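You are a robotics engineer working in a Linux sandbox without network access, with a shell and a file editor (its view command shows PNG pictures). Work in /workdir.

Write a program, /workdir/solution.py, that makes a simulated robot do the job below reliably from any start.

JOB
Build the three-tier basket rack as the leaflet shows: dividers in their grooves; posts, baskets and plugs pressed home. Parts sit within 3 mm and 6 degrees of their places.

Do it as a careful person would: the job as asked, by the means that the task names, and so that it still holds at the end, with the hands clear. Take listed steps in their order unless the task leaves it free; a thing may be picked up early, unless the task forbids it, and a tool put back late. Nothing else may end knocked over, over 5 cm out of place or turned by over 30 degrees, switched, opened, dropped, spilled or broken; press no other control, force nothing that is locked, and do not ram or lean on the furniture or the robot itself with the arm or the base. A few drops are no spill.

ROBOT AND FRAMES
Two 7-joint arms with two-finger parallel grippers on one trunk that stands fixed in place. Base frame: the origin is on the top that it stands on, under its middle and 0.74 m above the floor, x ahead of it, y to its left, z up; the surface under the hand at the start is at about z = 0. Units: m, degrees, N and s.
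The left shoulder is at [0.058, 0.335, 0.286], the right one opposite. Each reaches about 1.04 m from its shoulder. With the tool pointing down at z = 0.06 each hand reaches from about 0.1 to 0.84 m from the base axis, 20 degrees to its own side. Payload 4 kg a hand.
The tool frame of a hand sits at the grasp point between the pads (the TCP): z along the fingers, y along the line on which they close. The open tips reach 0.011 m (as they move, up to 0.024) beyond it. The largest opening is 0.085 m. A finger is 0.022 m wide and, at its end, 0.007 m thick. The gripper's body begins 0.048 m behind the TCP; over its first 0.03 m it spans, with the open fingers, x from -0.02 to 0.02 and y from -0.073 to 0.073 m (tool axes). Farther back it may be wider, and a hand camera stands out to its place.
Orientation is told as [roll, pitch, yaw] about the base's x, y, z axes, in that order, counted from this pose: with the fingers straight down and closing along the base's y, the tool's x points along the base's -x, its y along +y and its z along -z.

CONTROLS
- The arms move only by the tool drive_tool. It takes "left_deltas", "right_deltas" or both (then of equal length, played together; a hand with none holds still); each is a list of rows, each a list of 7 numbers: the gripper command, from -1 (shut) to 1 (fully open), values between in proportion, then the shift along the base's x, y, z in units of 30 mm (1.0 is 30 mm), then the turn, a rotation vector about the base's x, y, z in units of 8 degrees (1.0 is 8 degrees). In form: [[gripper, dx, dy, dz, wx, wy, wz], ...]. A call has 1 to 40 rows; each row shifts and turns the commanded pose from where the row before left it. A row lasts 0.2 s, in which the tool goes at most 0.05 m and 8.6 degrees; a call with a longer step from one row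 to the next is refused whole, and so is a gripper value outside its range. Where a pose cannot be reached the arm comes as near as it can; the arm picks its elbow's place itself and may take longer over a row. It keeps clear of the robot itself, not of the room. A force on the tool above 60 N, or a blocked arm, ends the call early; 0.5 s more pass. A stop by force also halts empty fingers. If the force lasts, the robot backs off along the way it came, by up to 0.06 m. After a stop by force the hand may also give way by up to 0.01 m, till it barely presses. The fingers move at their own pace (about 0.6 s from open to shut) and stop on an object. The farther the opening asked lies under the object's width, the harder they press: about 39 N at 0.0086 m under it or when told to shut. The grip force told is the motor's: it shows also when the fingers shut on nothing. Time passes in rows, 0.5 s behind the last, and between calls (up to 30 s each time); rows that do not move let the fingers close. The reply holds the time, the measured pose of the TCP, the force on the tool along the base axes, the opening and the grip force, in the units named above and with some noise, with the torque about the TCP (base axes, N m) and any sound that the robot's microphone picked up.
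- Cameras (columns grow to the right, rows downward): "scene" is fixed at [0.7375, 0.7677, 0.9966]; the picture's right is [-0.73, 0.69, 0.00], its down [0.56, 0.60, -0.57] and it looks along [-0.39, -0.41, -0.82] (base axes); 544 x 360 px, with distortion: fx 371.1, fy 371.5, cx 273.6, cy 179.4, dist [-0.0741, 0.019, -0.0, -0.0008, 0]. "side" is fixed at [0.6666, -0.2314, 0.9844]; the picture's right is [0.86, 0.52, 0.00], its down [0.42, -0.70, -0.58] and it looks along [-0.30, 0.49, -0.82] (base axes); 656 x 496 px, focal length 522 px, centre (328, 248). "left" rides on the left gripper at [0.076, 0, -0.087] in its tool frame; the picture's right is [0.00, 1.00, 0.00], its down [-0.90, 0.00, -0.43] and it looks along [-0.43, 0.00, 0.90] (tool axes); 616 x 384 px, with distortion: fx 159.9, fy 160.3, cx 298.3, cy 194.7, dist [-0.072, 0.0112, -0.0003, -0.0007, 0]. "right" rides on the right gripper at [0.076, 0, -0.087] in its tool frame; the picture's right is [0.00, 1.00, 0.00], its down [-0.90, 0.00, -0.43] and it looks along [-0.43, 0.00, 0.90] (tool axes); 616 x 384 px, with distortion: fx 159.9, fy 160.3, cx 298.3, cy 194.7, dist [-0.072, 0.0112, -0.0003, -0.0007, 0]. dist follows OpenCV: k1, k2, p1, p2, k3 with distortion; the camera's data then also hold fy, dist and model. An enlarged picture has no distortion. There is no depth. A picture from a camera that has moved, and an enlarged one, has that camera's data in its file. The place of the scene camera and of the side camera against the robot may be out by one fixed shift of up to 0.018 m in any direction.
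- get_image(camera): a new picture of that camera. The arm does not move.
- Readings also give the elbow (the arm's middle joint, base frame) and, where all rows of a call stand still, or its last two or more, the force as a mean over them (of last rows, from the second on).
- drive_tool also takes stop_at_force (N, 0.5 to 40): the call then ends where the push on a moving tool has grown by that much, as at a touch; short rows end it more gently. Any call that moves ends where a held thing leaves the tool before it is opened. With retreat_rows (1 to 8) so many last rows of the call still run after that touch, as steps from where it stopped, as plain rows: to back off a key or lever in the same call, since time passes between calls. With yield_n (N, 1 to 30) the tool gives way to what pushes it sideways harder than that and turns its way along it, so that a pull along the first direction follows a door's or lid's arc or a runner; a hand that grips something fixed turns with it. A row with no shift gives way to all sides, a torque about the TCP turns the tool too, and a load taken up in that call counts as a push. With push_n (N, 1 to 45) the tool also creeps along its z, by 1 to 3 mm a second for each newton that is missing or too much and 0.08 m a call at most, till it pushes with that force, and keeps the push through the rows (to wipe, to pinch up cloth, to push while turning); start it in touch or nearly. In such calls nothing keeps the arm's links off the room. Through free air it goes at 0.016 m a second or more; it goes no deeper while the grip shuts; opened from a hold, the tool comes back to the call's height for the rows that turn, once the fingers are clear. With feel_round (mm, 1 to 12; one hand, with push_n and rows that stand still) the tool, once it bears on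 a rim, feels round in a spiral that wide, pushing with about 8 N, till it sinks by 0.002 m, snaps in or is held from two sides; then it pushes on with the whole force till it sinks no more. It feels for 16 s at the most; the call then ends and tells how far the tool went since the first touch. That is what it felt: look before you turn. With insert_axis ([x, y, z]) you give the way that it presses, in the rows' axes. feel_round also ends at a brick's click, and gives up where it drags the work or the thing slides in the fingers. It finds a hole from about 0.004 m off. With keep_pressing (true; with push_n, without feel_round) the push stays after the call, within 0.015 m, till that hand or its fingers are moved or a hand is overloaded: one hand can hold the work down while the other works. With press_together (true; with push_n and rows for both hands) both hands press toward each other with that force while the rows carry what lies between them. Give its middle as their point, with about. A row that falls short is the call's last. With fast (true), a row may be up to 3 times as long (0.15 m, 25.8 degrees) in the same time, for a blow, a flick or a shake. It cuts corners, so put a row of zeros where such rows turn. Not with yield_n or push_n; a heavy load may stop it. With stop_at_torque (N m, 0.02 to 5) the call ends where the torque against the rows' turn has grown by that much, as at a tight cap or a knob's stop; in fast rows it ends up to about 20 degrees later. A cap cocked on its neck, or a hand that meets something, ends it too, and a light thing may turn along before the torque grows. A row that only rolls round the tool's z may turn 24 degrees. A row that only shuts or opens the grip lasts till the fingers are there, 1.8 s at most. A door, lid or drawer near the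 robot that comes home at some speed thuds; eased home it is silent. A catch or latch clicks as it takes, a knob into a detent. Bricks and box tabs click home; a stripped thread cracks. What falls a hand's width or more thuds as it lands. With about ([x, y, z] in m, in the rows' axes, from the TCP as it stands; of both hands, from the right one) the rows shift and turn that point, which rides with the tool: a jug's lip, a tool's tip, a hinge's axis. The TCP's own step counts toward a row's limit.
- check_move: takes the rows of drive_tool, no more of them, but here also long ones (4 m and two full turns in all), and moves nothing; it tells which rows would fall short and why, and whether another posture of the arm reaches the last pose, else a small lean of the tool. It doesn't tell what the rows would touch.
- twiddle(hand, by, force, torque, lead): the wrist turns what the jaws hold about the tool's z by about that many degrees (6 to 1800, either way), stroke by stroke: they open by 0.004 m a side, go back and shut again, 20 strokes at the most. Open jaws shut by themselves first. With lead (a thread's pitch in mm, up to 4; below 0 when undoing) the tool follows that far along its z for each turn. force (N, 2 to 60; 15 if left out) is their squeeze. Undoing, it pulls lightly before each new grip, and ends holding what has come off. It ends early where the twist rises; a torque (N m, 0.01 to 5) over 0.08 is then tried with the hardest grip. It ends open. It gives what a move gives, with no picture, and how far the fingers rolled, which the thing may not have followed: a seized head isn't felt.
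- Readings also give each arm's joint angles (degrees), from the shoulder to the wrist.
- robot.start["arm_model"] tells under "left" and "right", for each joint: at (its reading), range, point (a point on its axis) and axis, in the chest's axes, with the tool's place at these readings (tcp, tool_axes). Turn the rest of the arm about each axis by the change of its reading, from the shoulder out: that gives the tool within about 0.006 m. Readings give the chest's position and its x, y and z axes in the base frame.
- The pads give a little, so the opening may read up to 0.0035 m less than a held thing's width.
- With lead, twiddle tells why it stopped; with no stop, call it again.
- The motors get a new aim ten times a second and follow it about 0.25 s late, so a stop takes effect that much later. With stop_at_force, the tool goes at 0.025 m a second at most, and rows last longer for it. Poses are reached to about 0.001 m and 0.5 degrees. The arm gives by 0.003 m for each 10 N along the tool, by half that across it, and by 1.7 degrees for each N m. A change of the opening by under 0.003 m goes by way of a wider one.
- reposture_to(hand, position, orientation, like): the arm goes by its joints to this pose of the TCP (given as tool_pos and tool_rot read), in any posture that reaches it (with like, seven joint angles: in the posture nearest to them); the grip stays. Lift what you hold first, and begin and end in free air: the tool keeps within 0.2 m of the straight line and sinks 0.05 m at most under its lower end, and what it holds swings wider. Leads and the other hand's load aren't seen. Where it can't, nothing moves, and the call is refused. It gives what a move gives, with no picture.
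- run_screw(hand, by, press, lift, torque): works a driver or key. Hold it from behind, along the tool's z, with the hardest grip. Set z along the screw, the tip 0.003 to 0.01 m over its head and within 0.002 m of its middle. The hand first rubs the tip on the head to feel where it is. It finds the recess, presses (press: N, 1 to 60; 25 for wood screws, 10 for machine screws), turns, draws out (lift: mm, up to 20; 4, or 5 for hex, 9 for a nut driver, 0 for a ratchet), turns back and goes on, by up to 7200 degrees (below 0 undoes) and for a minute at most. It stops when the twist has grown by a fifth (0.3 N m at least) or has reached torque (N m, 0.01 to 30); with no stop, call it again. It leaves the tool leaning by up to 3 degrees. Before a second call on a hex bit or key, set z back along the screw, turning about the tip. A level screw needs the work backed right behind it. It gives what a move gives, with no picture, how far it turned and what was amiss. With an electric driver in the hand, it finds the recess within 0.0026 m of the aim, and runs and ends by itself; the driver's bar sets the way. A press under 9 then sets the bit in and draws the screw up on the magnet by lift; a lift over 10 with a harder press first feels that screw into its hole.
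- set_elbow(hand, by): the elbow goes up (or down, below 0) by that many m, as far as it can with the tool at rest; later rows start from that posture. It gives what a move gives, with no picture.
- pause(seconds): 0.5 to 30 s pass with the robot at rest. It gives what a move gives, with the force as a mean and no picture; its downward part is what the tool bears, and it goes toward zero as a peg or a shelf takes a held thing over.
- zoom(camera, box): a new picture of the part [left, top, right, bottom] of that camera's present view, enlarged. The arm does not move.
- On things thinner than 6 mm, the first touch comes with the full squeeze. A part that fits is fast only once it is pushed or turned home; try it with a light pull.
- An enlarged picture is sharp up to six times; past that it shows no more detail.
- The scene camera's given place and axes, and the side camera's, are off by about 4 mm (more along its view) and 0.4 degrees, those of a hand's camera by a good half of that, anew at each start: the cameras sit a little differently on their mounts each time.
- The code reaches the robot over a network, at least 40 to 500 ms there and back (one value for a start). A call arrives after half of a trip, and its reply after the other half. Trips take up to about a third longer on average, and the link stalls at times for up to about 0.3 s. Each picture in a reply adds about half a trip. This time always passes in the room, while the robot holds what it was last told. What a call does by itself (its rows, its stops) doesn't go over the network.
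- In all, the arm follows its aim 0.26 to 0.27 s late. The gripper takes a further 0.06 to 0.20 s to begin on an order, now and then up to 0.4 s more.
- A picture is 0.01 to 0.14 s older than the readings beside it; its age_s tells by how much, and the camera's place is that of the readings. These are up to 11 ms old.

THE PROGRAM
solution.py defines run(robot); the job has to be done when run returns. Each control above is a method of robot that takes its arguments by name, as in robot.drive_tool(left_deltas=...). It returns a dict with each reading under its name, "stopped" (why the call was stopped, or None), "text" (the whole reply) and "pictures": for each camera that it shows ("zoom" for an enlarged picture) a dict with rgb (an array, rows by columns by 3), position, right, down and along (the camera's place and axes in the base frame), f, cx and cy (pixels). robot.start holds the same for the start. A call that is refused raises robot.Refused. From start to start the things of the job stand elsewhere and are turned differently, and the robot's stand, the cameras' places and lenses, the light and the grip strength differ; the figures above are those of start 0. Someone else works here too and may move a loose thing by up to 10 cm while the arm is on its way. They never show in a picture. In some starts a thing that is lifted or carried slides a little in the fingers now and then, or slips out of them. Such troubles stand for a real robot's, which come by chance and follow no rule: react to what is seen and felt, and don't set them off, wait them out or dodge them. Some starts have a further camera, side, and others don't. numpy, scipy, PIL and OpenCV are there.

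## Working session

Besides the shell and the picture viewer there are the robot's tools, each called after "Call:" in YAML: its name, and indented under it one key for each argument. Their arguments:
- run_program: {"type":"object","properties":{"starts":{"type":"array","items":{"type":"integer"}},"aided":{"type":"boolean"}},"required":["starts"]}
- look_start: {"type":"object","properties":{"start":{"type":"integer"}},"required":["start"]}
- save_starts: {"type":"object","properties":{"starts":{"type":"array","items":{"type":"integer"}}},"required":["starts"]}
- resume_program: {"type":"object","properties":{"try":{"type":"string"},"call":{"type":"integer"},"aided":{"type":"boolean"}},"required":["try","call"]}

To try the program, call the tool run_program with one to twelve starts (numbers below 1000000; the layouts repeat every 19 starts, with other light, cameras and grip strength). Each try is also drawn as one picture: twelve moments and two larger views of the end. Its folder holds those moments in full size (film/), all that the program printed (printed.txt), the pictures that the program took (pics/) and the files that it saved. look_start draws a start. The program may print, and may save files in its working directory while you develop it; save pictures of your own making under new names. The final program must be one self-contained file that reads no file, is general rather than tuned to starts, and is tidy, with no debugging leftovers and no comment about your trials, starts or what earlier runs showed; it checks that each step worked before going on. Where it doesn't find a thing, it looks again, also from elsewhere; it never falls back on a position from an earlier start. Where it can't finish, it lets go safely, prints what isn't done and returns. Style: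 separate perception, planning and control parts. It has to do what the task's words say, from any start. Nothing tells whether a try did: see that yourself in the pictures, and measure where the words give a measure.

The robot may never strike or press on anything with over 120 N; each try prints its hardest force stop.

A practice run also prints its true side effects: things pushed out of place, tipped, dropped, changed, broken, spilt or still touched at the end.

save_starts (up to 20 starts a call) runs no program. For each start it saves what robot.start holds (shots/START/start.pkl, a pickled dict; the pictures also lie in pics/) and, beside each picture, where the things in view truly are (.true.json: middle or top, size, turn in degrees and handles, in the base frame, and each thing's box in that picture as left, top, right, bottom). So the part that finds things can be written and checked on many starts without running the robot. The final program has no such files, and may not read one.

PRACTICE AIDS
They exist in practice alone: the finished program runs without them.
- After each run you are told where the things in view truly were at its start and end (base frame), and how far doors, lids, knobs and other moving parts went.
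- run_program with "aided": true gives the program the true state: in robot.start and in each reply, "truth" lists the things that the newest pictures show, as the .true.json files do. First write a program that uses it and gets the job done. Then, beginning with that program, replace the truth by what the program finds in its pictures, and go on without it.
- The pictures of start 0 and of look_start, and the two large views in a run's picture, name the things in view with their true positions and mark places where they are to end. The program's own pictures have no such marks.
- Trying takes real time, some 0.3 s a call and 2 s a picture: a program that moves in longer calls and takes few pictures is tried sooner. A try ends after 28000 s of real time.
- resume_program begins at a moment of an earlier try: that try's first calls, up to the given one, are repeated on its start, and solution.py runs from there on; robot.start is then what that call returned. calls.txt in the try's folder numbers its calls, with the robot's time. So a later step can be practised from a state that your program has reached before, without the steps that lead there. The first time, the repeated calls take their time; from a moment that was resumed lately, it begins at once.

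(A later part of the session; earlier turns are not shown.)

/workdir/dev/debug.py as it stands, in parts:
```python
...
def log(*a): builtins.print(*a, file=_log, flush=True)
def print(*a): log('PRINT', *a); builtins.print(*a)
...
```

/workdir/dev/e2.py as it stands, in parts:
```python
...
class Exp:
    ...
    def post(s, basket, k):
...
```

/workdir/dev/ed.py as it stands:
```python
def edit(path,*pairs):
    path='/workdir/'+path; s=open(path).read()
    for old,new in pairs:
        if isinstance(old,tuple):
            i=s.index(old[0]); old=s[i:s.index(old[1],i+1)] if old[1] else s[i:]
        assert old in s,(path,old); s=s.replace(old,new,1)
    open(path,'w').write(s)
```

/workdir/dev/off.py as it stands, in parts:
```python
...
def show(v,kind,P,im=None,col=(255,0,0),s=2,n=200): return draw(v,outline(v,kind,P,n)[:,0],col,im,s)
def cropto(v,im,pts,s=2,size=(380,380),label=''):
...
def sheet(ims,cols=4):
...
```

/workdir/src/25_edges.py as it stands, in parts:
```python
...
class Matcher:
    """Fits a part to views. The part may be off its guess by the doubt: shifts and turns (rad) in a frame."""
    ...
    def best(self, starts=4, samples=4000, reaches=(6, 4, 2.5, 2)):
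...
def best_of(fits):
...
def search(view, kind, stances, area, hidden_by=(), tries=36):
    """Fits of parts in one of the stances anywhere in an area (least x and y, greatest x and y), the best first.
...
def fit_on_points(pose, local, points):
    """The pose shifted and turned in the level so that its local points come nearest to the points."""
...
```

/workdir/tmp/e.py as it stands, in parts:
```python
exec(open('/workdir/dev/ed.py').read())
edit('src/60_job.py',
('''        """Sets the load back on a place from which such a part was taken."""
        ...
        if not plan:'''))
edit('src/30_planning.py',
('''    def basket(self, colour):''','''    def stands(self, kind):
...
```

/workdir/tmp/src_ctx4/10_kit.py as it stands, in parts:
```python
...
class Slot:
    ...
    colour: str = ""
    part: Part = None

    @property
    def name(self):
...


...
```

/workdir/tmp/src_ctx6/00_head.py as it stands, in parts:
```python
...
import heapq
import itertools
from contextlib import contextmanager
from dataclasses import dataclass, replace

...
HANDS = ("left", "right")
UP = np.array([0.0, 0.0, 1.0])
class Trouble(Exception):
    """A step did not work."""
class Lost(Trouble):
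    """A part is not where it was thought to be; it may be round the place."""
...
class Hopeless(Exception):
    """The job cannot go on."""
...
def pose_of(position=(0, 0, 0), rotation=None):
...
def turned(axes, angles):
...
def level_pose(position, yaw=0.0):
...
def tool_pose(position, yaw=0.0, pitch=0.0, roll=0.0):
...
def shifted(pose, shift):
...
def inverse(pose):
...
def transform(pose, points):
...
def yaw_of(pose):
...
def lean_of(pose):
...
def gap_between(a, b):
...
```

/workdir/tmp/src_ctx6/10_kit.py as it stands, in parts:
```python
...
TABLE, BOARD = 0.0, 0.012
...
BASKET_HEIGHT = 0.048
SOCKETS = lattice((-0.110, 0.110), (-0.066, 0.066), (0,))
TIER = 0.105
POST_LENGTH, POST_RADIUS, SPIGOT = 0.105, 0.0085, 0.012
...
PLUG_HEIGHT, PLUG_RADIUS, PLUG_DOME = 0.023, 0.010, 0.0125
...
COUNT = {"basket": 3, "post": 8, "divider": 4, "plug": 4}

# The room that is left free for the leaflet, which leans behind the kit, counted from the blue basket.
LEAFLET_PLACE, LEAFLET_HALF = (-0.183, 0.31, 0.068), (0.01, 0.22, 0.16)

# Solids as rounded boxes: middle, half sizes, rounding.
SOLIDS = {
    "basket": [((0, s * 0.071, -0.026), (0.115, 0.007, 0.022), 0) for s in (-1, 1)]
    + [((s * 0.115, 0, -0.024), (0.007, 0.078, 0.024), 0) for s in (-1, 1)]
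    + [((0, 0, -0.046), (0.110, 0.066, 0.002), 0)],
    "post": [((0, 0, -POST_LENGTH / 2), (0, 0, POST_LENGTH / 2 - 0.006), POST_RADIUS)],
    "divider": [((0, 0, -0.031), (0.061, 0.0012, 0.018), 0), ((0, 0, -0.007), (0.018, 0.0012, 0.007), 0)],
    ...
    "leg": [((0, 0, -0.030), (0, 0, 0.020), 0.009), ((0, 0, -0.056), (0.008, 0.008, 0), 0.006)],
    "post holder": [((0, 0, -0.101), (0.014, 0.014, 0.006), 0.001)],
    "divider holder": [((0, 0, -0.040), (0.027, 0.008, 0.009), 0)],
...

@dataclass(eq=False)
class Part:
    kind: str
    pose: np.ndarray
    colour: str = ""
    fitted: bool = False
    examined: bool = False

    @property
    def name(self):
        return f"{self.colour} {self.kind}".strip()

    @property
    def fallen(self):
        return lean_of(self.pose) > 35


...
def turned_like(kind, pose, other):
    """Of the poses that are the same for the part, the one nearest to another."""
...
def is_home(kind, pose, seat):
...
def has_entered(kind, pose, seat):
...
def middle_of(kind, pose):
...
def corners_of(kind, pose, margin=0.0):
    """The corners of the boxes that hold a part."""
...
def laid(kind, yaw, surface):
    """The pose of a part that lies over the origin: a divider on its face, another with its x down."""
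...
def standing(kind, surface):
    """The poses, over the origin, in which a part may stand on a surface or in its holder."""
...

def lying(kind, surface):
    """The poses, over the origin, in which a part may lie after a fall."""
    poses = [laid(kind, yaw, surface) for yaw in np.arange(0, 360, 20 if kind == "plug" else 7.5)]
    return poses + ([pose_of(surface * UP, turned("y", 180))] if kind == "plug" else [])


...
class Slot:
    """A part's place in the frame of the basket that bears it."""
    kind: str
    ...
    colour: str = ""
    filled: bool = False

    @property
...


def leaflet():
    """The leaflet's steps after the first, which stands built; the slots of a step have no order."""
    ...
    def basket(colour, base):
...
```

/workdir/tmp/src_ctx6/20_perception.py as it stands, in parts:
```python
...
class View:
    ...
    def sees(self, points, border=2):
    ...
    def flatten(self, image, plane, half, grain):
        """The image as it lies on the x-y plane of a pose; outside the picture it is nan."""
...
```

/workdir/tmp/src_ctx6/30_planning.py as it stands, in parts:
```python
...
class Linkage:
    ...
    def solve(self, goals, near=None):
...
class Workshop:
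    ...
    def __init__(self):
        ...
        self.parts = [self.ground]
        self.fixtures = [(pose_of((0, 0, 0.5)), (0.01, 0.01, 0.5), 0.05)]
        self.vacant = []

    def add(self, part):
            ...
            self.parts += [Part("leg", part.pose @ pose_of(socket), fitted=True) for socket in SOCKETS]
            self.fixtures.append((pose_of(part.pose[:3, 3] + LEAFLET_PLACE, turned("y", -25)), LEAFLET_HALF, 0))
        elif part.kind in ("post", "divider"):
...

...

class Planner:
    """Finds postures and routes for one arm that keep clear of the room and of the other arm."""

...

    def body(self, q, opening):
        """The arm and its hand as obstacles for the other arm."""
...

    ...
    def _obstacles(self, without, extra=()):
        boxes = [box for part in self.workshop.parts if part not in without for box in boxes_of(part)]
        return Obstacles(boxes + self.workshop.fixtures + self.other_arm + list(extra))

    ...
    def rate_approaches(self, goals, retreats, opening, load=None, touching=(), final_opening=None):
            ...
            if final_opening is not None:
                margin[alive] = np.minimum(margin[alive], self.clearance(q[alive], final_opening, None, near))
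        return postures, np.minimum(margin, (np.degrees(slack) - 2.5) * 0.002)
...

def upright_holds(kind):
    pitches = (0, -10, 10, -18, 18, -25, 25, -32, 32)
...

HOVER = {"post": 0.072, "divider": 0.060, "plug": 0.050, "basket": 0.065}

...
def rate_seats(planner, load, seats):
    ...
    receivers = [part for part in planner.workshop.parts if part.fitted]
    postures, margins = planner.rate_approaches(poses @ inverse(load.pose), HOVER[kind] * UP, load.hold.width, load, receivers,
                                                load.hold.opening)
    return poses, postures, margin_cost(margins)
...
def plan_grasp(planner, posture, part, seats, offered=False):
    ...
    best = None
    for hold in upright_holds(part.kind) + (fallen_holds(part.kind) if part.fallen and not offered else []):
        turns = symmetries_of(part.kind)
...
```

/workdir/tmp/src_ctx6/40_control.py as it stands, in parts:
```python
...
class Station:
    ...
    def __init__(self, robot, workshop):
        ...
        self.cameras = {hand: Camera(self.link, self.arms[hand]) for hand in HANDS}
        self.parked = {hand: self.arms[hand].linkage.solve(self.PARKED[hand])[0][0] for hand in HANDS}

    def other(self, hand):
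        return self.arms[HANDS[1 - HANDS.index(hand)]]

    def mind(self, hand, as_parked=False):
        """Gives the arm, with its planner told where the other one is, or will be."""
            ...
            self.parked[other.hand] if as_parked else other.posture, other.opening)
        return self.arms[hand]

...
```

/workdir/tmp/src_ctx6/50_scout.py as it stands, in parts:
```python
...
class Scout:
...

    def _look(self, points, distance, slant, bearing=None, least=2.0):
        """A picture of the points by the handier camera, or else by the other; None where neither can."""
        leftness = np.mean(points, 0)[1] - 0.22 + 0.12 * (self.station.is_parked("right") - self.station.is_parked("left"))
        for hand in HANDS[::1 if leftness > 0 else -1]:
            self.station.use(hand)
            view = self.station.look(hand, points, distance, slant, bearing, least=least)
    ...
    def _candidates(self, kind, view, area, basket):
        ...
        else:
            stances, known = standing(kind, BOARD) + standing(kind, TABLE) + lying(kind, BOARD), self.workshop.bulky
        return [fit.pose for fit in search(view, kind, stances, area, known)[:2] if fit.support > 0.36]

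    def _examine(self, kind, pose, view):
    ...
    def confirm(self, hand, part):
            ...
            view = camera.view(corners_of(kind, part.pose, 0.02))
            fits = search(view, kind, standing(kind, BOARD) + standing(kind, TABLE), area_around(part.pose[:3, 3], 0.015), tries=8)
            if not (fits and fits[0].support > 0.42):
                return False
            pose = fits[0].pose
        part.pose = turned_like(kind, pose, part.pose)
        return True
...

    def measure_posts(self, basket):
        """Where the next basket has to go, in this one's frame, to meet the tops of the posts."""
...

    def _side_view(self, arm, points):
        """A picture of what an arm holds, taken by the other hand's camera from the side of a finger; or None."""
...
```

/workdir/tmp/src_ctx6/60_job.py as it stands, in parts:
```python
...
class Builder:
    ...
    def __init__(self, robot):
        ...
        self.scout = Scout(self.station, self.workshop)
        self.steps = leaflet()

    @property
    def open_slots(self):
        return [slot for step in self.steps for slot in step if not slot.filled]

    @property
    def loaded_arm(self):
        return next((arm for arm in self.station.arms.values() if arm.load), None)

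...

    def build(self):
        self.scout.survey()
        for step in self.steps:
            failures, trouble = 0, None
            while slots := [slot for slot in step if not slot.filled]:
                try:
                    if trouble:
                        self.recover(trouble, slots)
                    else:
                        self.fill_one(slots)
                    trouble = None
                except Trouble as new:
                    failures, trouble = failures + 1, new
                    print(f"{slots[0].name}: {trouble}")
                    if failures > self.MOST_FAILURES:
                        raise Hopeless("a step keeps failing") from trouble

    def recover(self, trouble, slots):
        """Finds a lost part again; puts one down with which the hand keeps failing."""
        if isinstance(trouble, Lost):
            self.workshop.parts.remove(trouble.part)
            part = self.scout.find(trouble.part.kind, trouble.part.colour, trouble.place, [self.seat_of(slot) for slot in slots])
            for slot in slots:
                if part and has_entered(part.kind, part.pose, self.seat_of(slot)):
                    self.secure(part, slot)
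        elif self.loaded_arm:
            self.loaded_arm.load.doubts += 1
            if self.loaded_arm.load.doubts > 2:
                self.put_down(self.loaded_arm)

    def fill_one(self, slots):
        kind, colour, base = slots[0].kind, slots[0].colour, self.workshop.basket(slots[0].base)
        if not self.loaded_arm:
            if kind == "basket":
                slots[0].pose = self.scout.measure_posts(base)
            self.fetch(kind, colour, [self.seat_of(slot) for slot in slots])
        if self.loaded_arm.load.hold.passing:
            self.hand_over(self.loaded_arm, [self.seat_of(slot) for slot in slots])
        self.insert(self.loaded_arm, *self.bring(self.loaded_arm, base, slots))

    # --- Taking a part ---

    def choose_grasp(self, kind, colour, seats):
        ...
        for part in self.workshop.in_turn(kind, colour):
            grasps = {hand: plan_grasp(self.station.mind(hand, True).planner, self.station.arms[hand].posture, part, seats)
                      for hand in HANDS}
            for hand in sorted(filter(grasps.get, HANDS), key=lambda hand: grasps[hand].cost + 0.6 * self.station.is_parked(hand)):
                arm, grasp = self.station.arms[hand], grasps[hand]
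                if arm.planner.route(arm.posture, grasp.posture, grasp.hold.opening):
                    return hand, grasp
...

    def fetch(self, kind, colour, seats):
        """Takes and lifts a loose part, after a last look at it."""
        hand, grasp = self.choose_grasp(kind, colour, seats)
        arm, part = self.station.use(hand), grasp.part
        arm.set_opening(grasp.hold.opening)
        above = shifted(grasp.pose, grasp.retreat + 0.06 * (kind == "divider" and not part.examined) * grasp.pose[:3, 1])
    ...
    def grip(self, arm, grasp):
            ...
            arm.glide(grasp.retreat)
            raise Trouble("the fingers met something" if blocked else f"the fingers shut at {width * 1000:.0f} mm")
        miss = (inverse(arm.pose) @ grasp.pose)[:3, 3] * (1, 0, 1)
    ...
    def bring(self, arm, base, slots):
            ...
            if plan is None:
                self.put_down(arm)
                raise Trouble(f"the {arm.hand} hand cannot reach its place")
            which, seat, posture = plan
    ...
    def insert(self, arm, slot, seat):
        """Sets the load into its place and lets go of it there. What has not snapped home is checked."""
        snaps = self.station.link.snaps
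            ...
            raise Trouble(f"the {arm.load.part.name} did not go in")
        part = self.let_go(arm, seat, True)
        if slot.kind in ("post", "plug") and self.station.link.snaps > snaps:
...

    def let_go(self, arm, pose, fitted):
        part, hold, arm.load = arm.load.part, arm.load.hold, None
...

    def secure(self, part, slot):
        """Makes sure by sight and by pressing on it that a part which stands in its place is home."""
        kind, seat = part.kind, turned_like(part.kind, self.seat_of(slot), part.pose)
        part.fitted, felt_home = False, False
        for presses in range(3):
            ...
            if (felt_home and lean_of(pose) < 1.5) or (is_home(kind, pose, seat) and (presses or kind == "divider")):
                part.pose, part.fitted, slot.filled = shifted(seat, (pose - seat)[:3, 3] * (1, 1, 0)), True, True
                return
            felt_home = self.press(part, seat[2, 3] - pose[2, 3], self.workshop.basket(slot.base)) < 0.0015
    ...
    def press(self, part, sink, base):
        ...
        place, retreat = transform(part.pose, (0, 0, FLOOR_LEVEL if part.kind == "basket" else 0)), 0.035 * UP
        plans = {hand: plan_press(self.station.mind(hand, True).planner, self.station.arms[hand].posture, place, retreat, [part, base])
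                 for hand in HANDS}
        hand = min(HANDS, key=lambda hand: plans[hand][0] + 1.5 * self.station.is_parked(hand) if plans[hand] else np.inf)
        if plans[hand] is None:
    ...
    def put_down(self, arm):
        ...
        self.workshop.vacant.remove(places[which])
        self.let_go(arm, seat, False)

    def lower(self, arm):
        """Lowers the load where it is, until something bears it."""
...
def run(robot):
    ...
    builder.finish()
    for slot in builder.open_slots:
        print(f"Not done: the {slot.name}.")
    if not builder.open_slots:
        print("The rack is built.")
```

View /workdir/tmp/m.png

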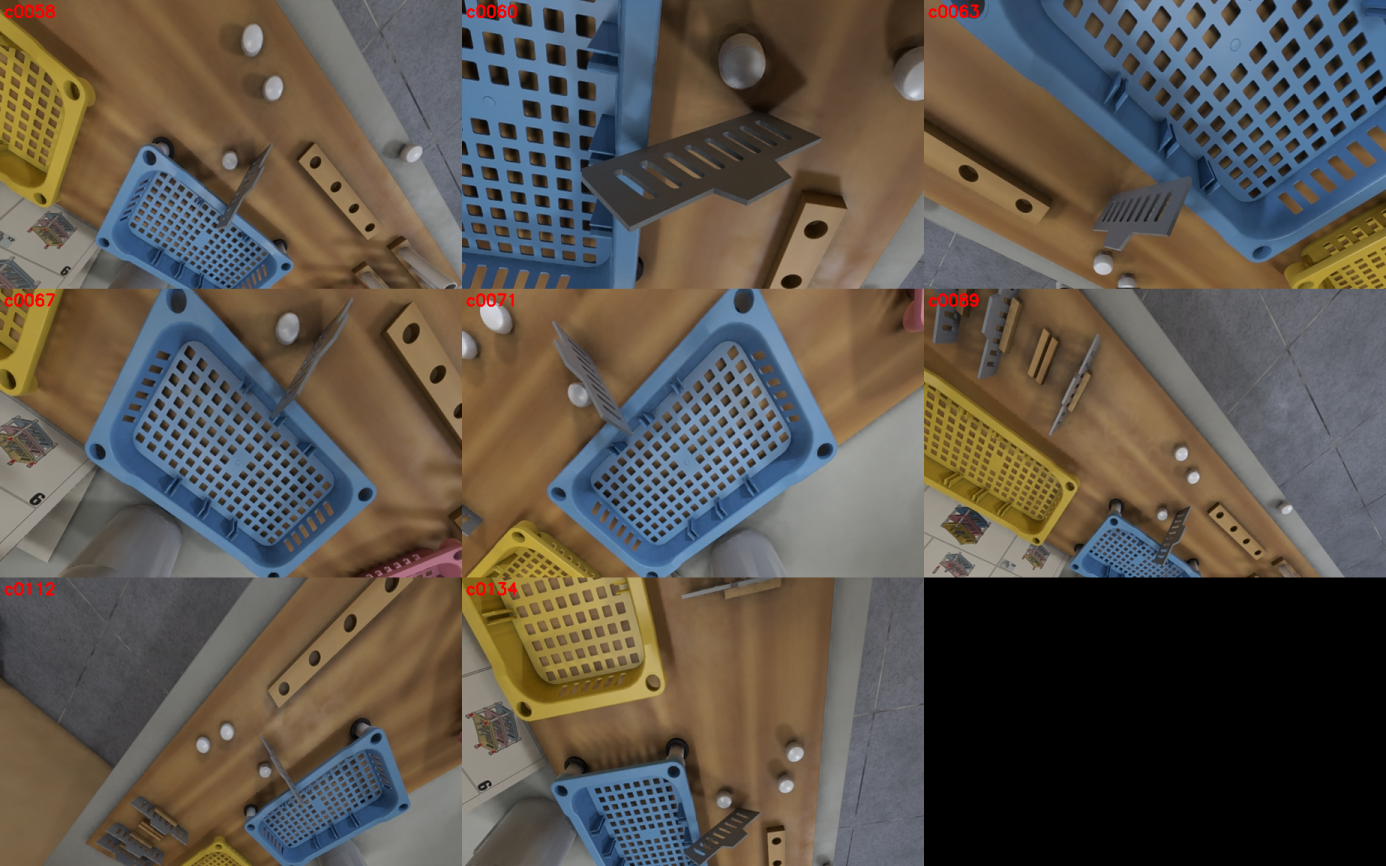

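```bash
cd /workdir && python - <<'E'
exec(open('/workdir/dev/ed.py').read())
edit('src/00_head.py',
("import itertools\n","import itertools\nfrom collections import Counter\n"),
("from dataclasses import dataclass, replace","from dataclasses import dataclass, field, replace"))
edit('src/10_kit.py',
(("# The room that is left free for the leaflet","# Solids as rounded"),
'''# Room that the arms keep out of, as boxes (pose, half sizes, rounding): the pole between the arms and the walls;
# and, counted from the blue basket, the leaflet that leans behind the kit and the empty strip in front of it.
ROOM = [(pose_of((0, 0, 0.5)), (0.01, 0.01, 0.5), 0.05), (pose_of((-0.73, 0, 0)), (0.5, 2, 2), 0), (pose_of((0, 1.5, 0)), (2, 0.5, 2), 0)]
ROUND_KIT = [(pose_of((-0.183, 0.31, 0.068), turned("y", -25)), (0.01, 0.22, 0.16), 0),
             (pose_of((0.190, -0.095, -0.053)), (0.014, 0.075, 0.007), 0)]

'''),
("(0.014, 0.014, 0.006), 0.001)]","(0.014, 0.024, 0.006), 0.001)]"),
('''    """A part's place in the frame of the basket that bears it."""''','''    """A part's place in the frame of the basket that bears it; the part that is in it, and whether that is known to be home."""'''),
("    filled: bool = False\n","    part: Part = None\n    done: bool = False\n"),
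('''def lying(kind, surface):
    """The poses, over the origin, in which a part may lie after a fall."""
    poses = [laid(kind, yaw, surface) for yaw in np.arange(0, 360, 20 if kind == "plug" else 7.5)]
    return poses + ([pose_of(surface * UP, turned("y", 180))] if kind == "plug" else [])
''','''def upside_down(kind, surface):
    return [pose_of(surface * UP, turned("y", 180))] if kind == "plug" else []


def lying(kind, surface):
    """The poses, over the origin, in which a part may lie after a fall."""
    return [laid(kind, yaw, surface) for yaw in np.arange(0, 360, 20 if kind == "plug" else 7.5)] + upside_down(kind, surface)
'''))
edit('src/30_planning.py',
("self.fixtures = [(pose_of((0, 0, 0.5)), (0.01, 0.01, 0.5), 0.05)]","self.fixtures = list(ROOM)"),
('''self.fixtures.append((pose_of(part.pose[:3, 3] + LEAFLET_PLACE, turned("y", -25)), LEAFLET_HALF, 0))''',
 '''self.fixtures += [(shifted(pose, part.pose[:3, 3]), half, rounding) for pose, half, rounding in ROUND_KIT]'''),
(("class Planner:","    def body("),'''@dataclass
class Planner:
    """Finds postures and routes for one arm that keep clear of the room and of the other arm.
    shunned holds the tool poses with which a step has failed."""
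    linkage: Linkage
    workshop: Workshop
    other_arm: list = ()
    other_parked: list = ()
    shunned: list = field(default_factory=list)

    def alone(self):
        """The planner as it will be once the other arm is parked."""
        return replace(self, other_arm=self.other_parked)

'''),
("Obstacles(boxes + self.workshop.fixtures + self.other_arm + list(extra))","Obstacles([*boxes, *self.workshop.fixtures, *self.other_arm, *extra])"),
("self.clearance(q[alive], final_opening, None, near)","self.clearance(q[alive], final_opening, load, near)"),
('''    postures, margins = planner.rate_approaches(poses @ inverse(load.pose), HOVER[kind] * UP, load.hold.width, load, receivers,
                                                load.hold.opening)''','''    postures, margins = planner.alone().rate_approaches(
        poses @ inverse(load.pose), HOVER[kind] * UP, load.hold.width, load, receivers, load.hold.opening)'''),
(("def upright_holds(kind):","HOVER = {"),'''def by_end(depth, pitch, width):
    """The tool pose with this pitch at which the fingers reach so far down from a short part's upper end."""
    return by_corner((0.006 * np.sign(pitch) * np.cos(np.radians(2 * pitch)), 0, -depth), pitch, width)


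PITCHES = (0, -10, 10, -18, 18, -25, 25, -32, 32, -40, 40)


def upright_holds(kind):
    if kind == "post":
        return [Hold(tool_pose((0, 0, -0.021), 0, pitch), 0.031, 0.017, abs(pitch + 6) / 25) for pitch in PITCHES]
    if kind == "divider":
        return [Hold(tool_pose((0, 0, -0.001), 0, pitch), 0.022, 0.0025, abs(pitch) / 25) for pitch in PITCHES]
    if kind == "plug":
        return [Hold(by_end(0.0108, pitch, 0.020), opening, 0.020, abs(pitch) / 12 + (0.040 - opening) / 0.006)
                for opening in (0.040, 0.030) for pitch in PITCHES]
    return [Hold(tool_pose((0, 0.0660, -0.010), yaw, pitch), 0.044, 0.0245, abs(pitch) / 12)
            for yaw in (0, 180) for pitch in PITCHES[:7]]


def fallen_holds(kind):
    """A lying part is held with the finger tips down at the surface, one that leans or stands on its head by an end
    or edge. A post can be taken aslant at its top, so that a turn stands it up; all other holds leave the part's top
    free for the other hand."""
    def aslant(radius, along, slant):
        corner = (radius - 0.0012, 0, along - radius * np.sin(np.radians(2 * slant)))
        return tool_pose(corner, 0, -slant) @ pose_of((0.011 * np.sign(90 - slant), 0, -tip_length(2 * radius)))

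    def passing(pose, width, cost=0.0, feels=True):
        return Hold(pose, width + 0.014, width, 2.0 + cost, feels, True)

    holds = []
    if kind == "post":
        holds += [Hold(aslant(POST_RADIUS, along, slant), 0.031, 0.017, abs(slant - 40) / 25 - 40 * (along + 0.018), True)
                  for along in (-0.018, -0.036) for slant in (40, 28, 55)]
        holds += [passing(aslant(POST_RADIUS, along, slant), 0.017, abs(slant - 90) / 40)
                  for along in (-0.066, -0.078, -0.090) for slant in (90, 65, 115, 140)]
    elif kind == "plug":
        holds += [passing(aslant(PLUG_RADIUS, along, slant), 0.0132, abs(slant - 90) / 12)
                  for along, slant in ((-0.026, 90), (-0.0135, 72), (-0.0405, 103))]
        holds += [passing(pose_of(-PLUG_HEIGHT * UP, turned("y", 180)) @ by_end(0.009, pitch, 0.013), 0.0132, abs(pitch) / 12, False)
                  for pitch in PITCHES]
    elif kind == "divider":
        holds += [passing(pose_of((0.043, side * (tip_length(0.036) - 0.001), -0.031), turned("x", 90 * side)), 0.036)
                  for side in (-1, 1)]
        holds += [passing(tool_pose((x, 0, -0.031), 0, pitch) @ pose_of(-tip_length(0) * UP), 0.0025, 0.5, False)
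                  for x, pitch in [(0.042, pitch) for pitch in range(0, 211, 30)] + [(0.015, 150), (0.015, 180), (0.015, 210)]]
    return holds + [replace(hold, pose=hold.pose @ level_pose((0, 0, 0), 180)) for hold in holds]


'''),
("if part.fallen and not offered else []","if lean_of(part.pose) > 12 and not offered else []"))
edit('src/40_control.py',
("""        self.parked = {hand: self.arms[hand].linkage.solve(self.PARKED[hand])[0][0] for hand in HANDS}
""","""        self.parked = {hand: self.arms[hand].linkage.solve(self.PARKED[hand])[0][0] for hand in HANDS}
        for hand in HANDS:
            self.other(hand).planner.other_parked = self.arms[hand].planner.body(self.parked[hand], 0.085)
"""),
(("    def mind(self, hand, as_parked","        return self.arms[hand]"),'''    def mind(self, hand):
        """Gives the arm, with its planner told where the other one is."""
        other = self.other(hand)
        self.arms[hand].planner.other_arm = other.planner.body(other.posture, other.opening)
'''))
edit('src/50_scout.py',
('''    def _look(self, points, distance, slant, bearing=None, least=2.0):
        """A picture of the points by the handier camera, or else by the other; None where neither can."""
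        leftness = np.mean(points, 0)[1] - 0.22 + 0.12 * (self.station.is_parked("right") - self.station.is_parked("left"))
        for hand in HANDS[::1 if leftness > 0 else -1]:
''','''    def _look(self, points, distance, slant, bearing=None, least=2.0, first=None):
        """A picture of the points by the first hand's camera or the handier one, or else by the other; None where neither can."""
        leftness = np.mean(points, 0)[1] - 0.22 + 0.12 * (self.station.is_parked("right") - self.station.is_parked("left"))
        for hand in HANDS[::1 if (first == "left" if first else leftness > 0) else -1]:
'''),
('''            stances, known = standing(kind, BOARD) + standing(kind, TABLE) + lying(kind, BOARD), self.workshop.bulky
        return [fit.pose for fit in search(view, kind, stances, area, known)[:2] if fit.support > 0.36]''',
'''            stances, known = standing(kind, BOARD) + standing(kind, TABLE) + lying(kind, BOARD), self.workshop.bulky
        least = {"plug": 0.48, "post": 0.40, "divider": 0.34}[kind]
        return [fit.pose for fit in search(view, kind, stances, area, known)[:2] if fit.support > least]'''),
('''            fits = search(view, kind, standing(kind, BOARD) + standing(kind, TABLE), area_around(part.pose[:3, 3], 0.015), tries=8)
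            if not (fits and fits[0].support > 0.42):
                return False
            pose = fits[0].pose
''','''            fits = [fit for stances in (standing, upside_down) for fit in search(
                view, kind, stances(kind, BOARD) + stances(kind, TABLE), area_around(part.pose[:3, 3], 0.015), tries=8)]
            if not fits or best_of(fits).support < 0.42 or lean_of(best_of(fits).pose) > 35:
                return False
            pose = best_of(fits).pose
'''),
(("    def measure_posts(self, basket):","    def _side_view("),'''    def measure_posts(self, basket, places, hand, bearing):
        """The poses of the posts that should stand at these places on a basket; None for one that is not there."""
        corners = np.vstack([corners_of("post", basket.pose @ place, 0.008) for place in places])
        view = self._look(corners, 0.32, 0, bearing, 1.4, hand)
        if view:
            self.measure_basket(basket, view)
        poses = []
        for seat in basket.pose @ np.array(places):
            fit = view and Matcher([view], "post", seat, (0.001, 0.001, 0.0003, 0.012, 0.012, 0), seat @ pose_of(-POST_LENGTH * UP)).best()
            poses.append(fit.pose if fit and fit.support > 0.4 else self.inspect("post", "", seat))
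        return poses

'''))
edit('src/60_job.py',
(("        self.steps = leaflet()","    @property\n    def loaded_arm"),'''        self.steps = leaflet()
        self.slots = [slot for step in self.steps for slot in step]

    @property
    def due_slots(self):
        """The open slots of the first step that is not done."""
        return next(filter(None, ([slot for slot in step if not slot.done] for step in self.steps)), [])

'''),
(("    def build(self):","    # --- Taking a part"),'''    def build(self):
        self.scout.survey()
        failures, trouble = Counter(), None
        while slots := self.due_slots:
            try:
                if trouble:
                    self.recover(trouble, slots)
                elif any(slot.part for slot in slots):
                    self.secure(next(slot for slot in slots if slot.part))
                else:
                    self.fill_one(slots)
                trouble = None
            except Trouble as new:
                trouble = new
                print(f"{slots[0].name}: {trouble}")
                failures[slots[0].name] += 1
                if failures[slots[0].name] > self.MOST_FAILURES:
                    raise Hopeless("a step keeps failing") from trouble

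    def recover(self, trouble, slots):
        """Finds a lost part again. One with which the hand keeps failing is put down, and looked at anew."""
        if arm := self.loaded_arm:
            arm.load.doubts += 1
            if arm.load.doubts > 2:
                raise Lost(self.put_down(arm), "was put down")
        elif isinstance(trouble, Lost):
            self.workshop.parts.remove(trouble.part)
            part = self.scout.find(trouble.part.kind, trouble.part.colour, trouble.place, [self.seat_of(slot) for slot in slots])
            for slot in slots:
                if part and has_entered(part.kind, part.pose, self.seat_of(slot)):
                    slot.part = part

    def fill_one(self, slots):
        kind, colour, base = slots[0].kind, slots[0].colour, self.workshop.basket(slots[0].base)
        seats = [self.seat_of(slot) for slot in slots]
        if not self.loaded_arm:
            hand, grasp = self.choose_grasp(kind, colour, seats)
            if kind == "basket" and grasp.part.pose[2, 3] < base.pose[2, 3] + BASKET_HEIGHT:
                self.check_tier(slots[0], hand, grasp)
            self.fetch(hand, grasp)
        if self.loaded_arm.load.hold.passing:
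            self.hand_over(self.loaded_arm, seats)
        self.insert(self.loaded_arm, *self.bring(self.loaded_arm, base, slots))

    def check_tier(self, slot, hand, grasp):
        """Looks whether the tier under a basket's slot is whole, and aims the slot at the tops of its posts. The hand looks
        turned as it will hold the basket, so that its camera errs alike both times. If the basket had gone astray, it may
        have struck the dividers."""
        arm, base = self.station.arms[hand], self.workshop.basket(slot.base)
        posts, dividers = ([below for below in self.slots if (below.base, below.kind) == (slot.base, kind)] for kind in ("post", "divider"))
        load = Load(grasp.part, inverse(grasp.hold.pose), grasp.hold)
        tool = plan_seat(arm.planner, grasp.posture, load, [self.seat_of(slot)])[1] @ grasp.hold.pose
        poses = self.scout.measure_posts(base, [post.pose for post in posts], hand, yaw_of(tool))
        poses += [self.scout.inspect("divider", "", self.seat_of(divider)) for divider in dividers if grasp.part.examined]
        for below, pose in zip(posts + dividers, poses):
            below.done = pose is not None and is_home(below.kind, pose, self.seat_of(below))
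        if not all(below.done for below in posts + dividers):
            raise Trouble("a part under it is no longer home")
        slot.pose = fit_on_points(pose_of(TIER * UP), SOCKETS, transform(inverse(base.pose), np.array(poses)[:4, :3, 3]))

'''),
('''            grasps = {hand: plan_grasp(self.station.mind(hand, True).planner, self.station.arms[hand].posture, part, seats)
                      for hand in HANDS}
''','''            grasps = {hand: plan_grasp(arm.planner.alone(), arm.posture, part, seats) for hand, arm in self.station.arms.items()}
'''),
("if arm.planner.route(arm.posture, grasp.posture, grasp.hold.opening):","if arm.planner.alone().route(arm.posture, grasp.posture, grasp.hold.opening):"),
('''    def fetch(self, kind, colour, seats):
        """Takes and lifts a loose part, after a last look at it."""
        hand, grasp = self.choose_grasp(kind, colour, seats)
        arm, part = self.station.use(hand), grasp.part
''','''    def fetch(self, hand, grasp):
        """Takes and lifts a loose part, after a last look at it."""
        arm, part, kind = self.station.use(hand), grasp.part, grasp.part.kind
'''),
('''raise Trouble("the fingers met something" if blocked else f"the fingers shut at {width * 1000:.0f} mm")''',
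 '''raise Lost(grasp.part, "was missed: the fingers " + ("met something" if blocked else f"shut at {width * 1000:.0f} mm"))'''),
('''                self.put_down(arm)
                raise Trouble(f"the {arm.hand} hand cannot reach its place")''','''                raise Lost(self.put_down(arm), f"cannot be brought to its place by the {arm.hand} hand")'''),
('''        """Sets the load into its place and lets go of it there. What has not snapped home is checked."""''','''        """Sets the load into its place and lets go of it there. Only what has snapped home is done with."""'''),
(("        part = self.let_go(arm, seat, True)","    def let_go("),'''        slot.part = self.let_go(arm, seat, True)
        slot.done = slot.kind in ("post", "plug") and self.station.link.snaps > snaps

'''),
('''    def secure(self, part, slot):
        """Makes sure by sight and by pressing on it that a part which stands in its place is home."""
        kind, seat = part.kind, turned_like(part.kind, self.seat_of(slot), part.pose)
''','''    def secure(self, slot):
        """Makes sure by sight and by pressing on it that the part in a slot is home."""
        part, slot.part = slot.part, None
        kind, seat = part.kind, turned_like(part.kind, self.seat_of(slot), part.pose)
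'''),
("part.pose, part.fitted, slot.filled = shifted(seat, (pose - seat)[:3, 3] * (1, 1, 0)), True, True\n",
 "part.pose, part.fitted, part.examined = shifted(seat, (pose - seat)[:3, 3] * (1, 1, 0)), True, False\n                slot.part, slot.done = part, True\n"),
('''        plans = {hand: plan_press(self.station.mind(hand, True).planner, self.station.arms[hand].posture, place, retreat, [part, base])
                 for hand in HANDS}
''','''        plans = {hand: plan_press(arm.planner.alone(), arm.posture, place, retreat, [part, base])
                 for hand, arm in self.station.arms.items()}
'''),
("        self.let_go(arm, seat, False)\n\n    def lower","        return self.let_go(arm, seat, False)\n\n    def lower"),
('''    for slot in builder.open_slots:
        print(f"Not done: the {slot.name}.")
    if not builder.open_slots:
''','''    for slot in builder.slots:
        if not slot.done:
            print(f"Not done: the {slot.name}.")
    if not builder.due_slots:
'''))
E
cat > tmp/u4.py <<'E'
exec(open('/workdir/dev/off.py').read())
# where is the empty strip?
ims=[]
for s in (4,12,17,9):
    d=f'/workdir/runs/016_start{s}'; M=pickle.load(open(d+'/mounts.pk','rb'))
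    fs=[f[:-4] for f in sorted(glob.glob(d+'/c*.pkl'))]
    blue=[p for p in load(fs[25],M).raw['parts'] if p[1]=='blue'][0][3]
    for f in fs[:4]:
        v=load(f,M); c=blue[:3,3]+(0.19,-0.095,0); c[2]=0.026
        if v.sees(c[None],60)[0]:
            im,_=v.flatten(v.rgb[:,:,::-1].astype(np.float32),pose_of(c+(-0.02,-0.1,0)),(0.08,0.25),0.0008); im=np.nan_to_num(im).astype(np.uint8)
            for P,h,r in [(shifted(ROUND_KIT[1][0],blue[:3,3]),ROUND_KIT[1][1],0)]+[(p[3]@pose_of(SOLIDS[p[0]][0][0]),SOLIDS[p[0]][0][1],0) for p in load(fs[25],M).raw['parts'] if p[0]=='post holder']:
                a=((P[:2,3]-h[:2]-c[:2]+(0.1,0.35))/0.0008).astype(int); b=((P[:2,3]+h[:2]-c[:2]+(0.1,0.35))/0.0008).astype(int); cv2.rectangle(im,tuple(map(int,a)),tuple(map(int,b)),(0,0,255),1)
            ims.append(im); break
sheet(ims,4)
E
python tmp/u4.py
```

```text
(no output)
```

View /workdir/tmp/m.png

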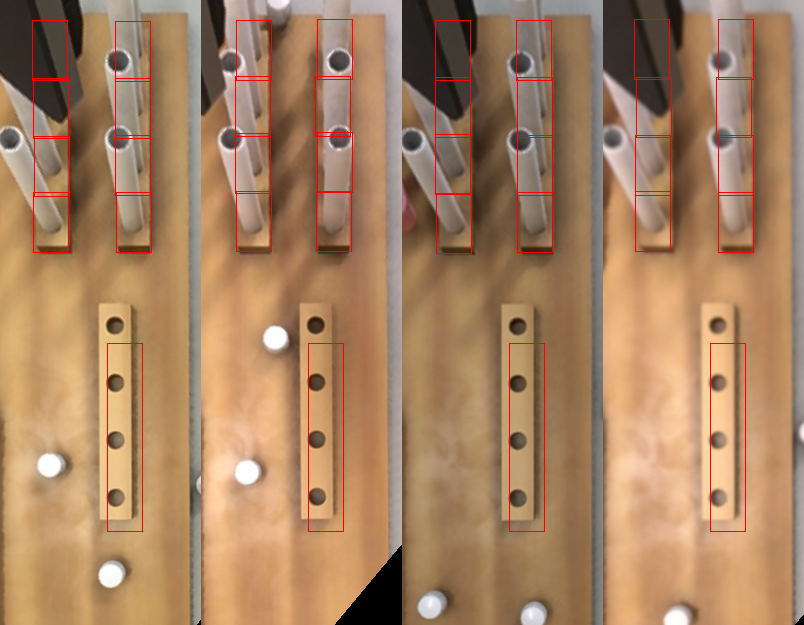

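```bash
cd /workdir && python - <<'E'
exec(open('/workdir/dev/ed.py').read())
edit('src/10_kit.py',("(pose_of((0.190, -0.095, -0.053)), (0.014, 0.075, 0.007), 0)","(pose_of((0.182, -0.115, -0.053)), (0.013, 0.086, 0.007), 0)"))
E
cat > dev/plancase.py <<'E'
exec(open('/workdir/dev/off.py').read())
import re
class R0:
    class Refused(Exception): pass
    def __init__(s,n): s.start=pickle.load(open(f'/workdir/shots/{n%19}/start.pkl','rb'))
def builder_at(d,c):
    raw=pickle.load(open(f'{d}/c{c:04d}.pkl','rb')); r=R0(int(d.split('start')[-1])); r.start.update({k:v for k,v in raw['readings'].items()})
    b=Builder(r); w=b.workshop
    w.parts=[w.ground]+[Part(k,P,col,fit) for k,col,fit,P in raw['parts'] if k!='ground']
    w.fixtures+=[(shifted(p,w.middle),h,r_) for p,h,r_ in ROUND_KIT]
    w.vacant=[Part(p.kind.split()[0],p.pose) for p in w.parts if 'holder' in p.kind and not any(q.kind in COUNT and gap_between(q.pose,p.pose)<0.01 for q in w.parts)]
    for s in b.slots:
        if w.basket(s.base) and w.basket(s.base).fitted:
            s.part=next((p for p in w.parts if p.fitted and p.kind==s.kind and gap_between(p.pose,b.seat_of(s))<0.01),None); s.done=s.part is not None
    return b
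def cases(pat,why='cannot be taken|shut at|met something|cannot meet|come free|cannot reach|cannot get'):
    for d in sorted(glob.glob('/workdir/runs/'+pat)):
        L=open(d+'/log.txt').read().split('\n'); n=0; last=None; lastp=None; seen=set()
        for l in L:
            m=re.match(r'#(\d+)',l)
            if m: n=int(m[1])
            if 'zoom' in l and '_examine' in l: last=n
            m=re.match(r'  @find (post|plug|divider) \[(.*?)\] \[(.*?)\]',l)
            if m: lastp=(m[1],pose_of(np.array(m[2].split(),float)/1000,turned('xyz',np.array(m[3].split(),float))),last)
            if l.startswith('PRINT') and lastp and re.search(why,l):
                k,P,c=lastp; key=(k,tuple((middle_of(k,P)/0.04).round()))
                if key in seen or lastp[0] not in l: continue
                seen.add(key); yield d,c,k,P,re.search(why,l)[0]
def tryplan(d,c,k,P):
    b=builder_at(d,c); part=Part(k,P,examined=True); b.workshop.parts.append(part)
    slots=next(x for x in ([s for s in st if not s.done and s.kind==k] for st in b.steps[::1] if b.workshop.basket(st[0].base) and b.workshop.basket(st[0].base) is max((p for p in b.workshop.parts if p.kind=='basket' and p.fitted),key=lambda p:p.pose[2,3]) and st[0].kind==k)) or [s for s in b.slots if s.kind==k][:1]
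    seats=[b.seat_of(s) for s in slots]; out=[]
    for h,arm in b.station.arms.items():
        g=plan_grasp(arm.planner.alone(),arm.posture,part,seats)
        if not g: out.append(h[0]+':-'); continue
        t=f"{h[0]}:{g.cost:.1f}{'P' if g.hold.passing else ''} w{g.hold.width*1000:.0f} route={bool(arm.planner.alone().route(b.station.parked[h],g.posture,g.hold.opening))}"
        if g.hold.passing:
            o=b.station.other(h); arm.planner.other_arm=arm.planner.other_parked
            t+=f" offer={bool(plan_offer(arm.planner,o.planner,g.posture,b.station.parked[o.hand],Load(part,inverse(g.hold.pose),g.hold),seats))}"
        out.append(t)
    return b,part,out
if __name__=='__main__':
    ims=[]
    for d,c,k,P,why in cases(sys.argv[1]):
        t=time.time(); b,part,out=tryplan(d,c,k,P); lab=f"{d.split('start')[1]}#{c}"
        print(lab,why,k,(middle_of(k,P)*1000).round(),round(lean_of(P)),out,f'{time.time()-t:.0f}s',flush=True)
        v=load(f'{d}/c{c:04d}',pickle.load(open(d+'/mounts.pk','rb'))); ims.append(cropto(v,show(v,k,P,s=2,n=70),corners_of(k,P,0.025),size=(256,256),label=lab))
    sheet(ims,5)
E
OMP_NUM_THREADS=1 python dev/plancase.py '016_*'
```

```text
10#147 met something post [281.  -8.  20.] 90 ['l:6.8P w17 route=True offer=True', 'r:4.3 w17 route=True'] 6s
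10#407 cannot be taken divider [387. 581.  26.] 62 ['l:-', 'r:-'] 0s
12#313 met something divider [448. 507.  13.] 90 ['l:6.4P w36 route=True offer=True', 'r:-'] 2s
13#359 shut at divider [212. 301. 154.] 87 ['l:3.2P w36 route=True offer=False', 'r:-'] 13s
13#449 cannot meet divider [210. 299. 155.] 88 ['l:3.3P w36 route=True offer=False', 'r:-'] 14s
13#511 shut at post [375.  86.  22.] 90 ['l:5.6P w17 route=True offer=True', 'r:5.4P w17 route=True offer=True'] 6s
13#619 cannot meet divider [388. 661.  28.] 90 ['l:3.0P w36 route=True offer=False', 'r:-'] 18s
13#940 cannot be taken plug [357. 358.  24.] 94 ['l:5.1P w13 route=True offer=True', 'r:5.4P w13 route=True offer=True'] 10s
16#104 cannot be taken divider [234. 281.  73.] 25 ['l:3.5P w2 route=True offer=True', 'r:1.9 w2 route=True'] 3s
16#133 cannot be taken divider [385. 685.  38.] 0 ['l:-', 'r:-'] 1s
16#146 cannot be taken divider [385. 550.  38.] 0 ['l:-', 'r:-'] 2s
16#256 cannot reach post [315. 132.  65.] 0 ['l:1.7 w17 route=True', 'r:2.0 w17 route=True'] 2s
17#569 cannot reach post [211. 123.  20.] 90 ['l:3.2P w17 route=True offer=False', 'r:-'] 24s
4#244 shut at divider [384. 548.  39.] 4 ['l:2.2 w2 route=True', 'r:-'] 1s
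5#306 cannot reach divider [226. 300. 177.] 23 ['l:2.2 w2 route=True', 'r:5.8 w2 route=True'] 2s
5#577 cannot be taken post [423. -26.  78.] 0 ['l:1.8 w17 route=True', 'r:2.3 w17 route=True'] 2s
5#691 cannot be taken post [124. 774.  26.] 89 ['l:-', 'r:-'] 3s
6#438 shut at post [351. 340.  30.] 90 ['l:1.6 w17 route=True', 'r:-'] 3s
6#523 cannot be taken post [214. 342. 142.] 90 ['l:7.3P w17 route=True offer=False', 'r:-'] 30s
7#437 shut at plug [344. 275.  23.] 92 ['l:4.0P w13 route=True offer=True', 'r:-'] 2s
7#471 shut at plug [204.  53.  30.] 174 ['l:2.7P w13 route=True offer=True', 'r:2.2P w13 route=True offer=True'] 3s
7#516 cannot be taken plug [275. 145.  26.] 179 ['l:4.9P w13 route=True offer=True', 'r:4.8P w13 route=True offer=True'] 6s
8#153 cannot be taken divider [392. 514.  39.] 0 ['l:2.2 w2 route=True', 'r:-'] 2s
8#304 cannot meet divider [359. 326.  16.] 90 ['l:6.4P w36 route=True offer=True', 'r:6.9P w36 route=True offer=True'] 4s
9#452 cannot be taken plug [373. 349.  24.] 0 ['l:0.6 w20 route=True', 'r:2.1 w20 route=True'] 1s
9#509 cannot be taken plug [319. 440.  26.] 180 ['l:4.7P w13 route=True offer=True', 'r:-'] 4s
```

View /workdir/tmp/m.png

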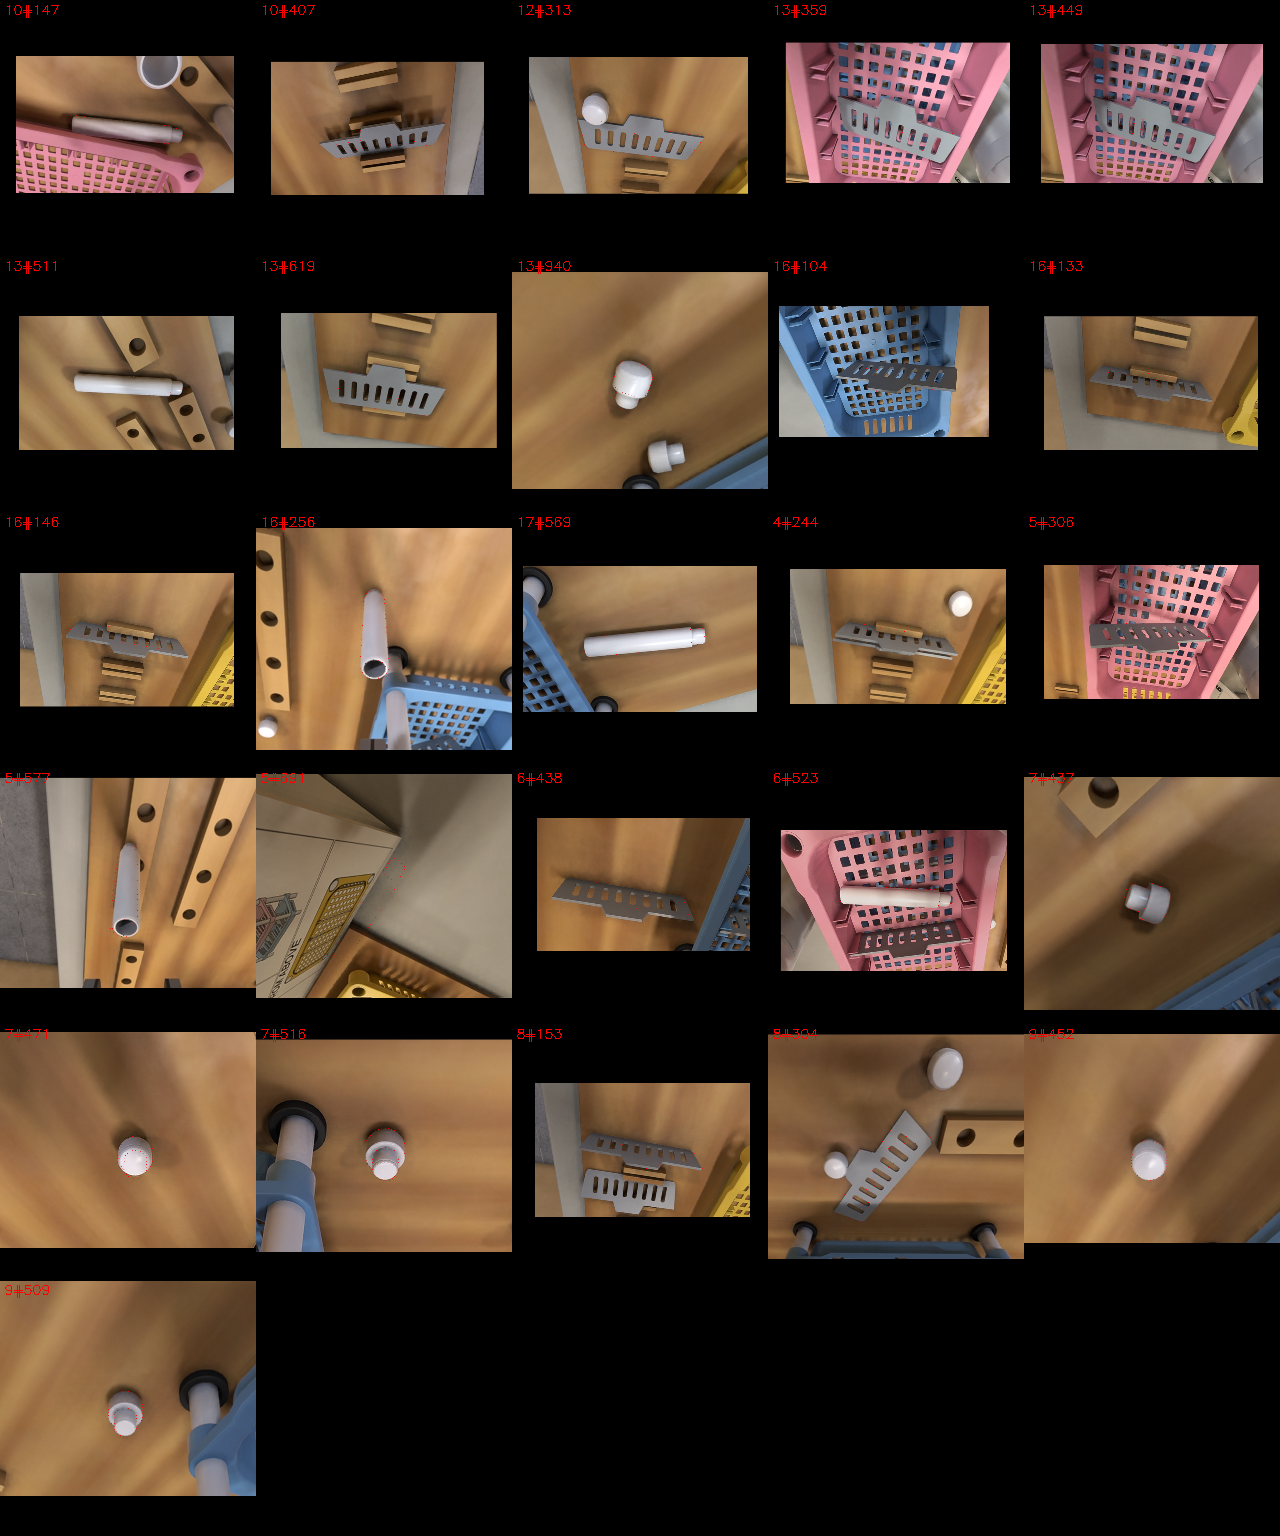

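```bash
cd /workdir && cat > tmp/u5.py <<'E'
__name__='x'; exec(open('/workdir/dev/plancase.py').read())
for d,c,k,P,why in cases('016_*'):
    lab=f"{d.split('start')[1]}#{c}"
    if lab not in ('13#359','17#569','6#523','13#619'): continue
    b=builder_at(d,c); print(lab,[s.name+str(b.seat_of(s)[:3,3].round(3)) for s in b.due_slots],[ (p.name,p.pose[:3,3].round(3)) for p in b.workshop.parts if p.kind in ('basket','divider')])
    seats=[b.seat_of(s) for s in b.due_slots]
    for h,arm in b.station.arms.items():
        for hold in upright_holds(k)[:7]:
            _,_,co=rate_seats(arm.planner,Load(Part(k,P),inverse(hold.pose),hold),seats); print(' ',h,co.min().round(1),end='')
        print()
E
OMP_NUM_THREADS=1 python tmp/u5.py
```

```text
Traceback (most recent call last):
  File "/workdir/tmp/u5.py", line 1, in <module>
    __name__='x'; exec(open('/workdir/dev/plancase.py').read())
                  ~~~~^^^^^^^^^^^^^^^^^^^^^^^^^^^^^^^^^^^^^^^^^
  File "<string>", line 1, in <module>
  File "<string>", line 3, in <module>
  File "<string>", line 1033, in <module>
AttributeError: 'NoneType' object has no attribute '__dict__'. Did you mean: '__dir__'?
```

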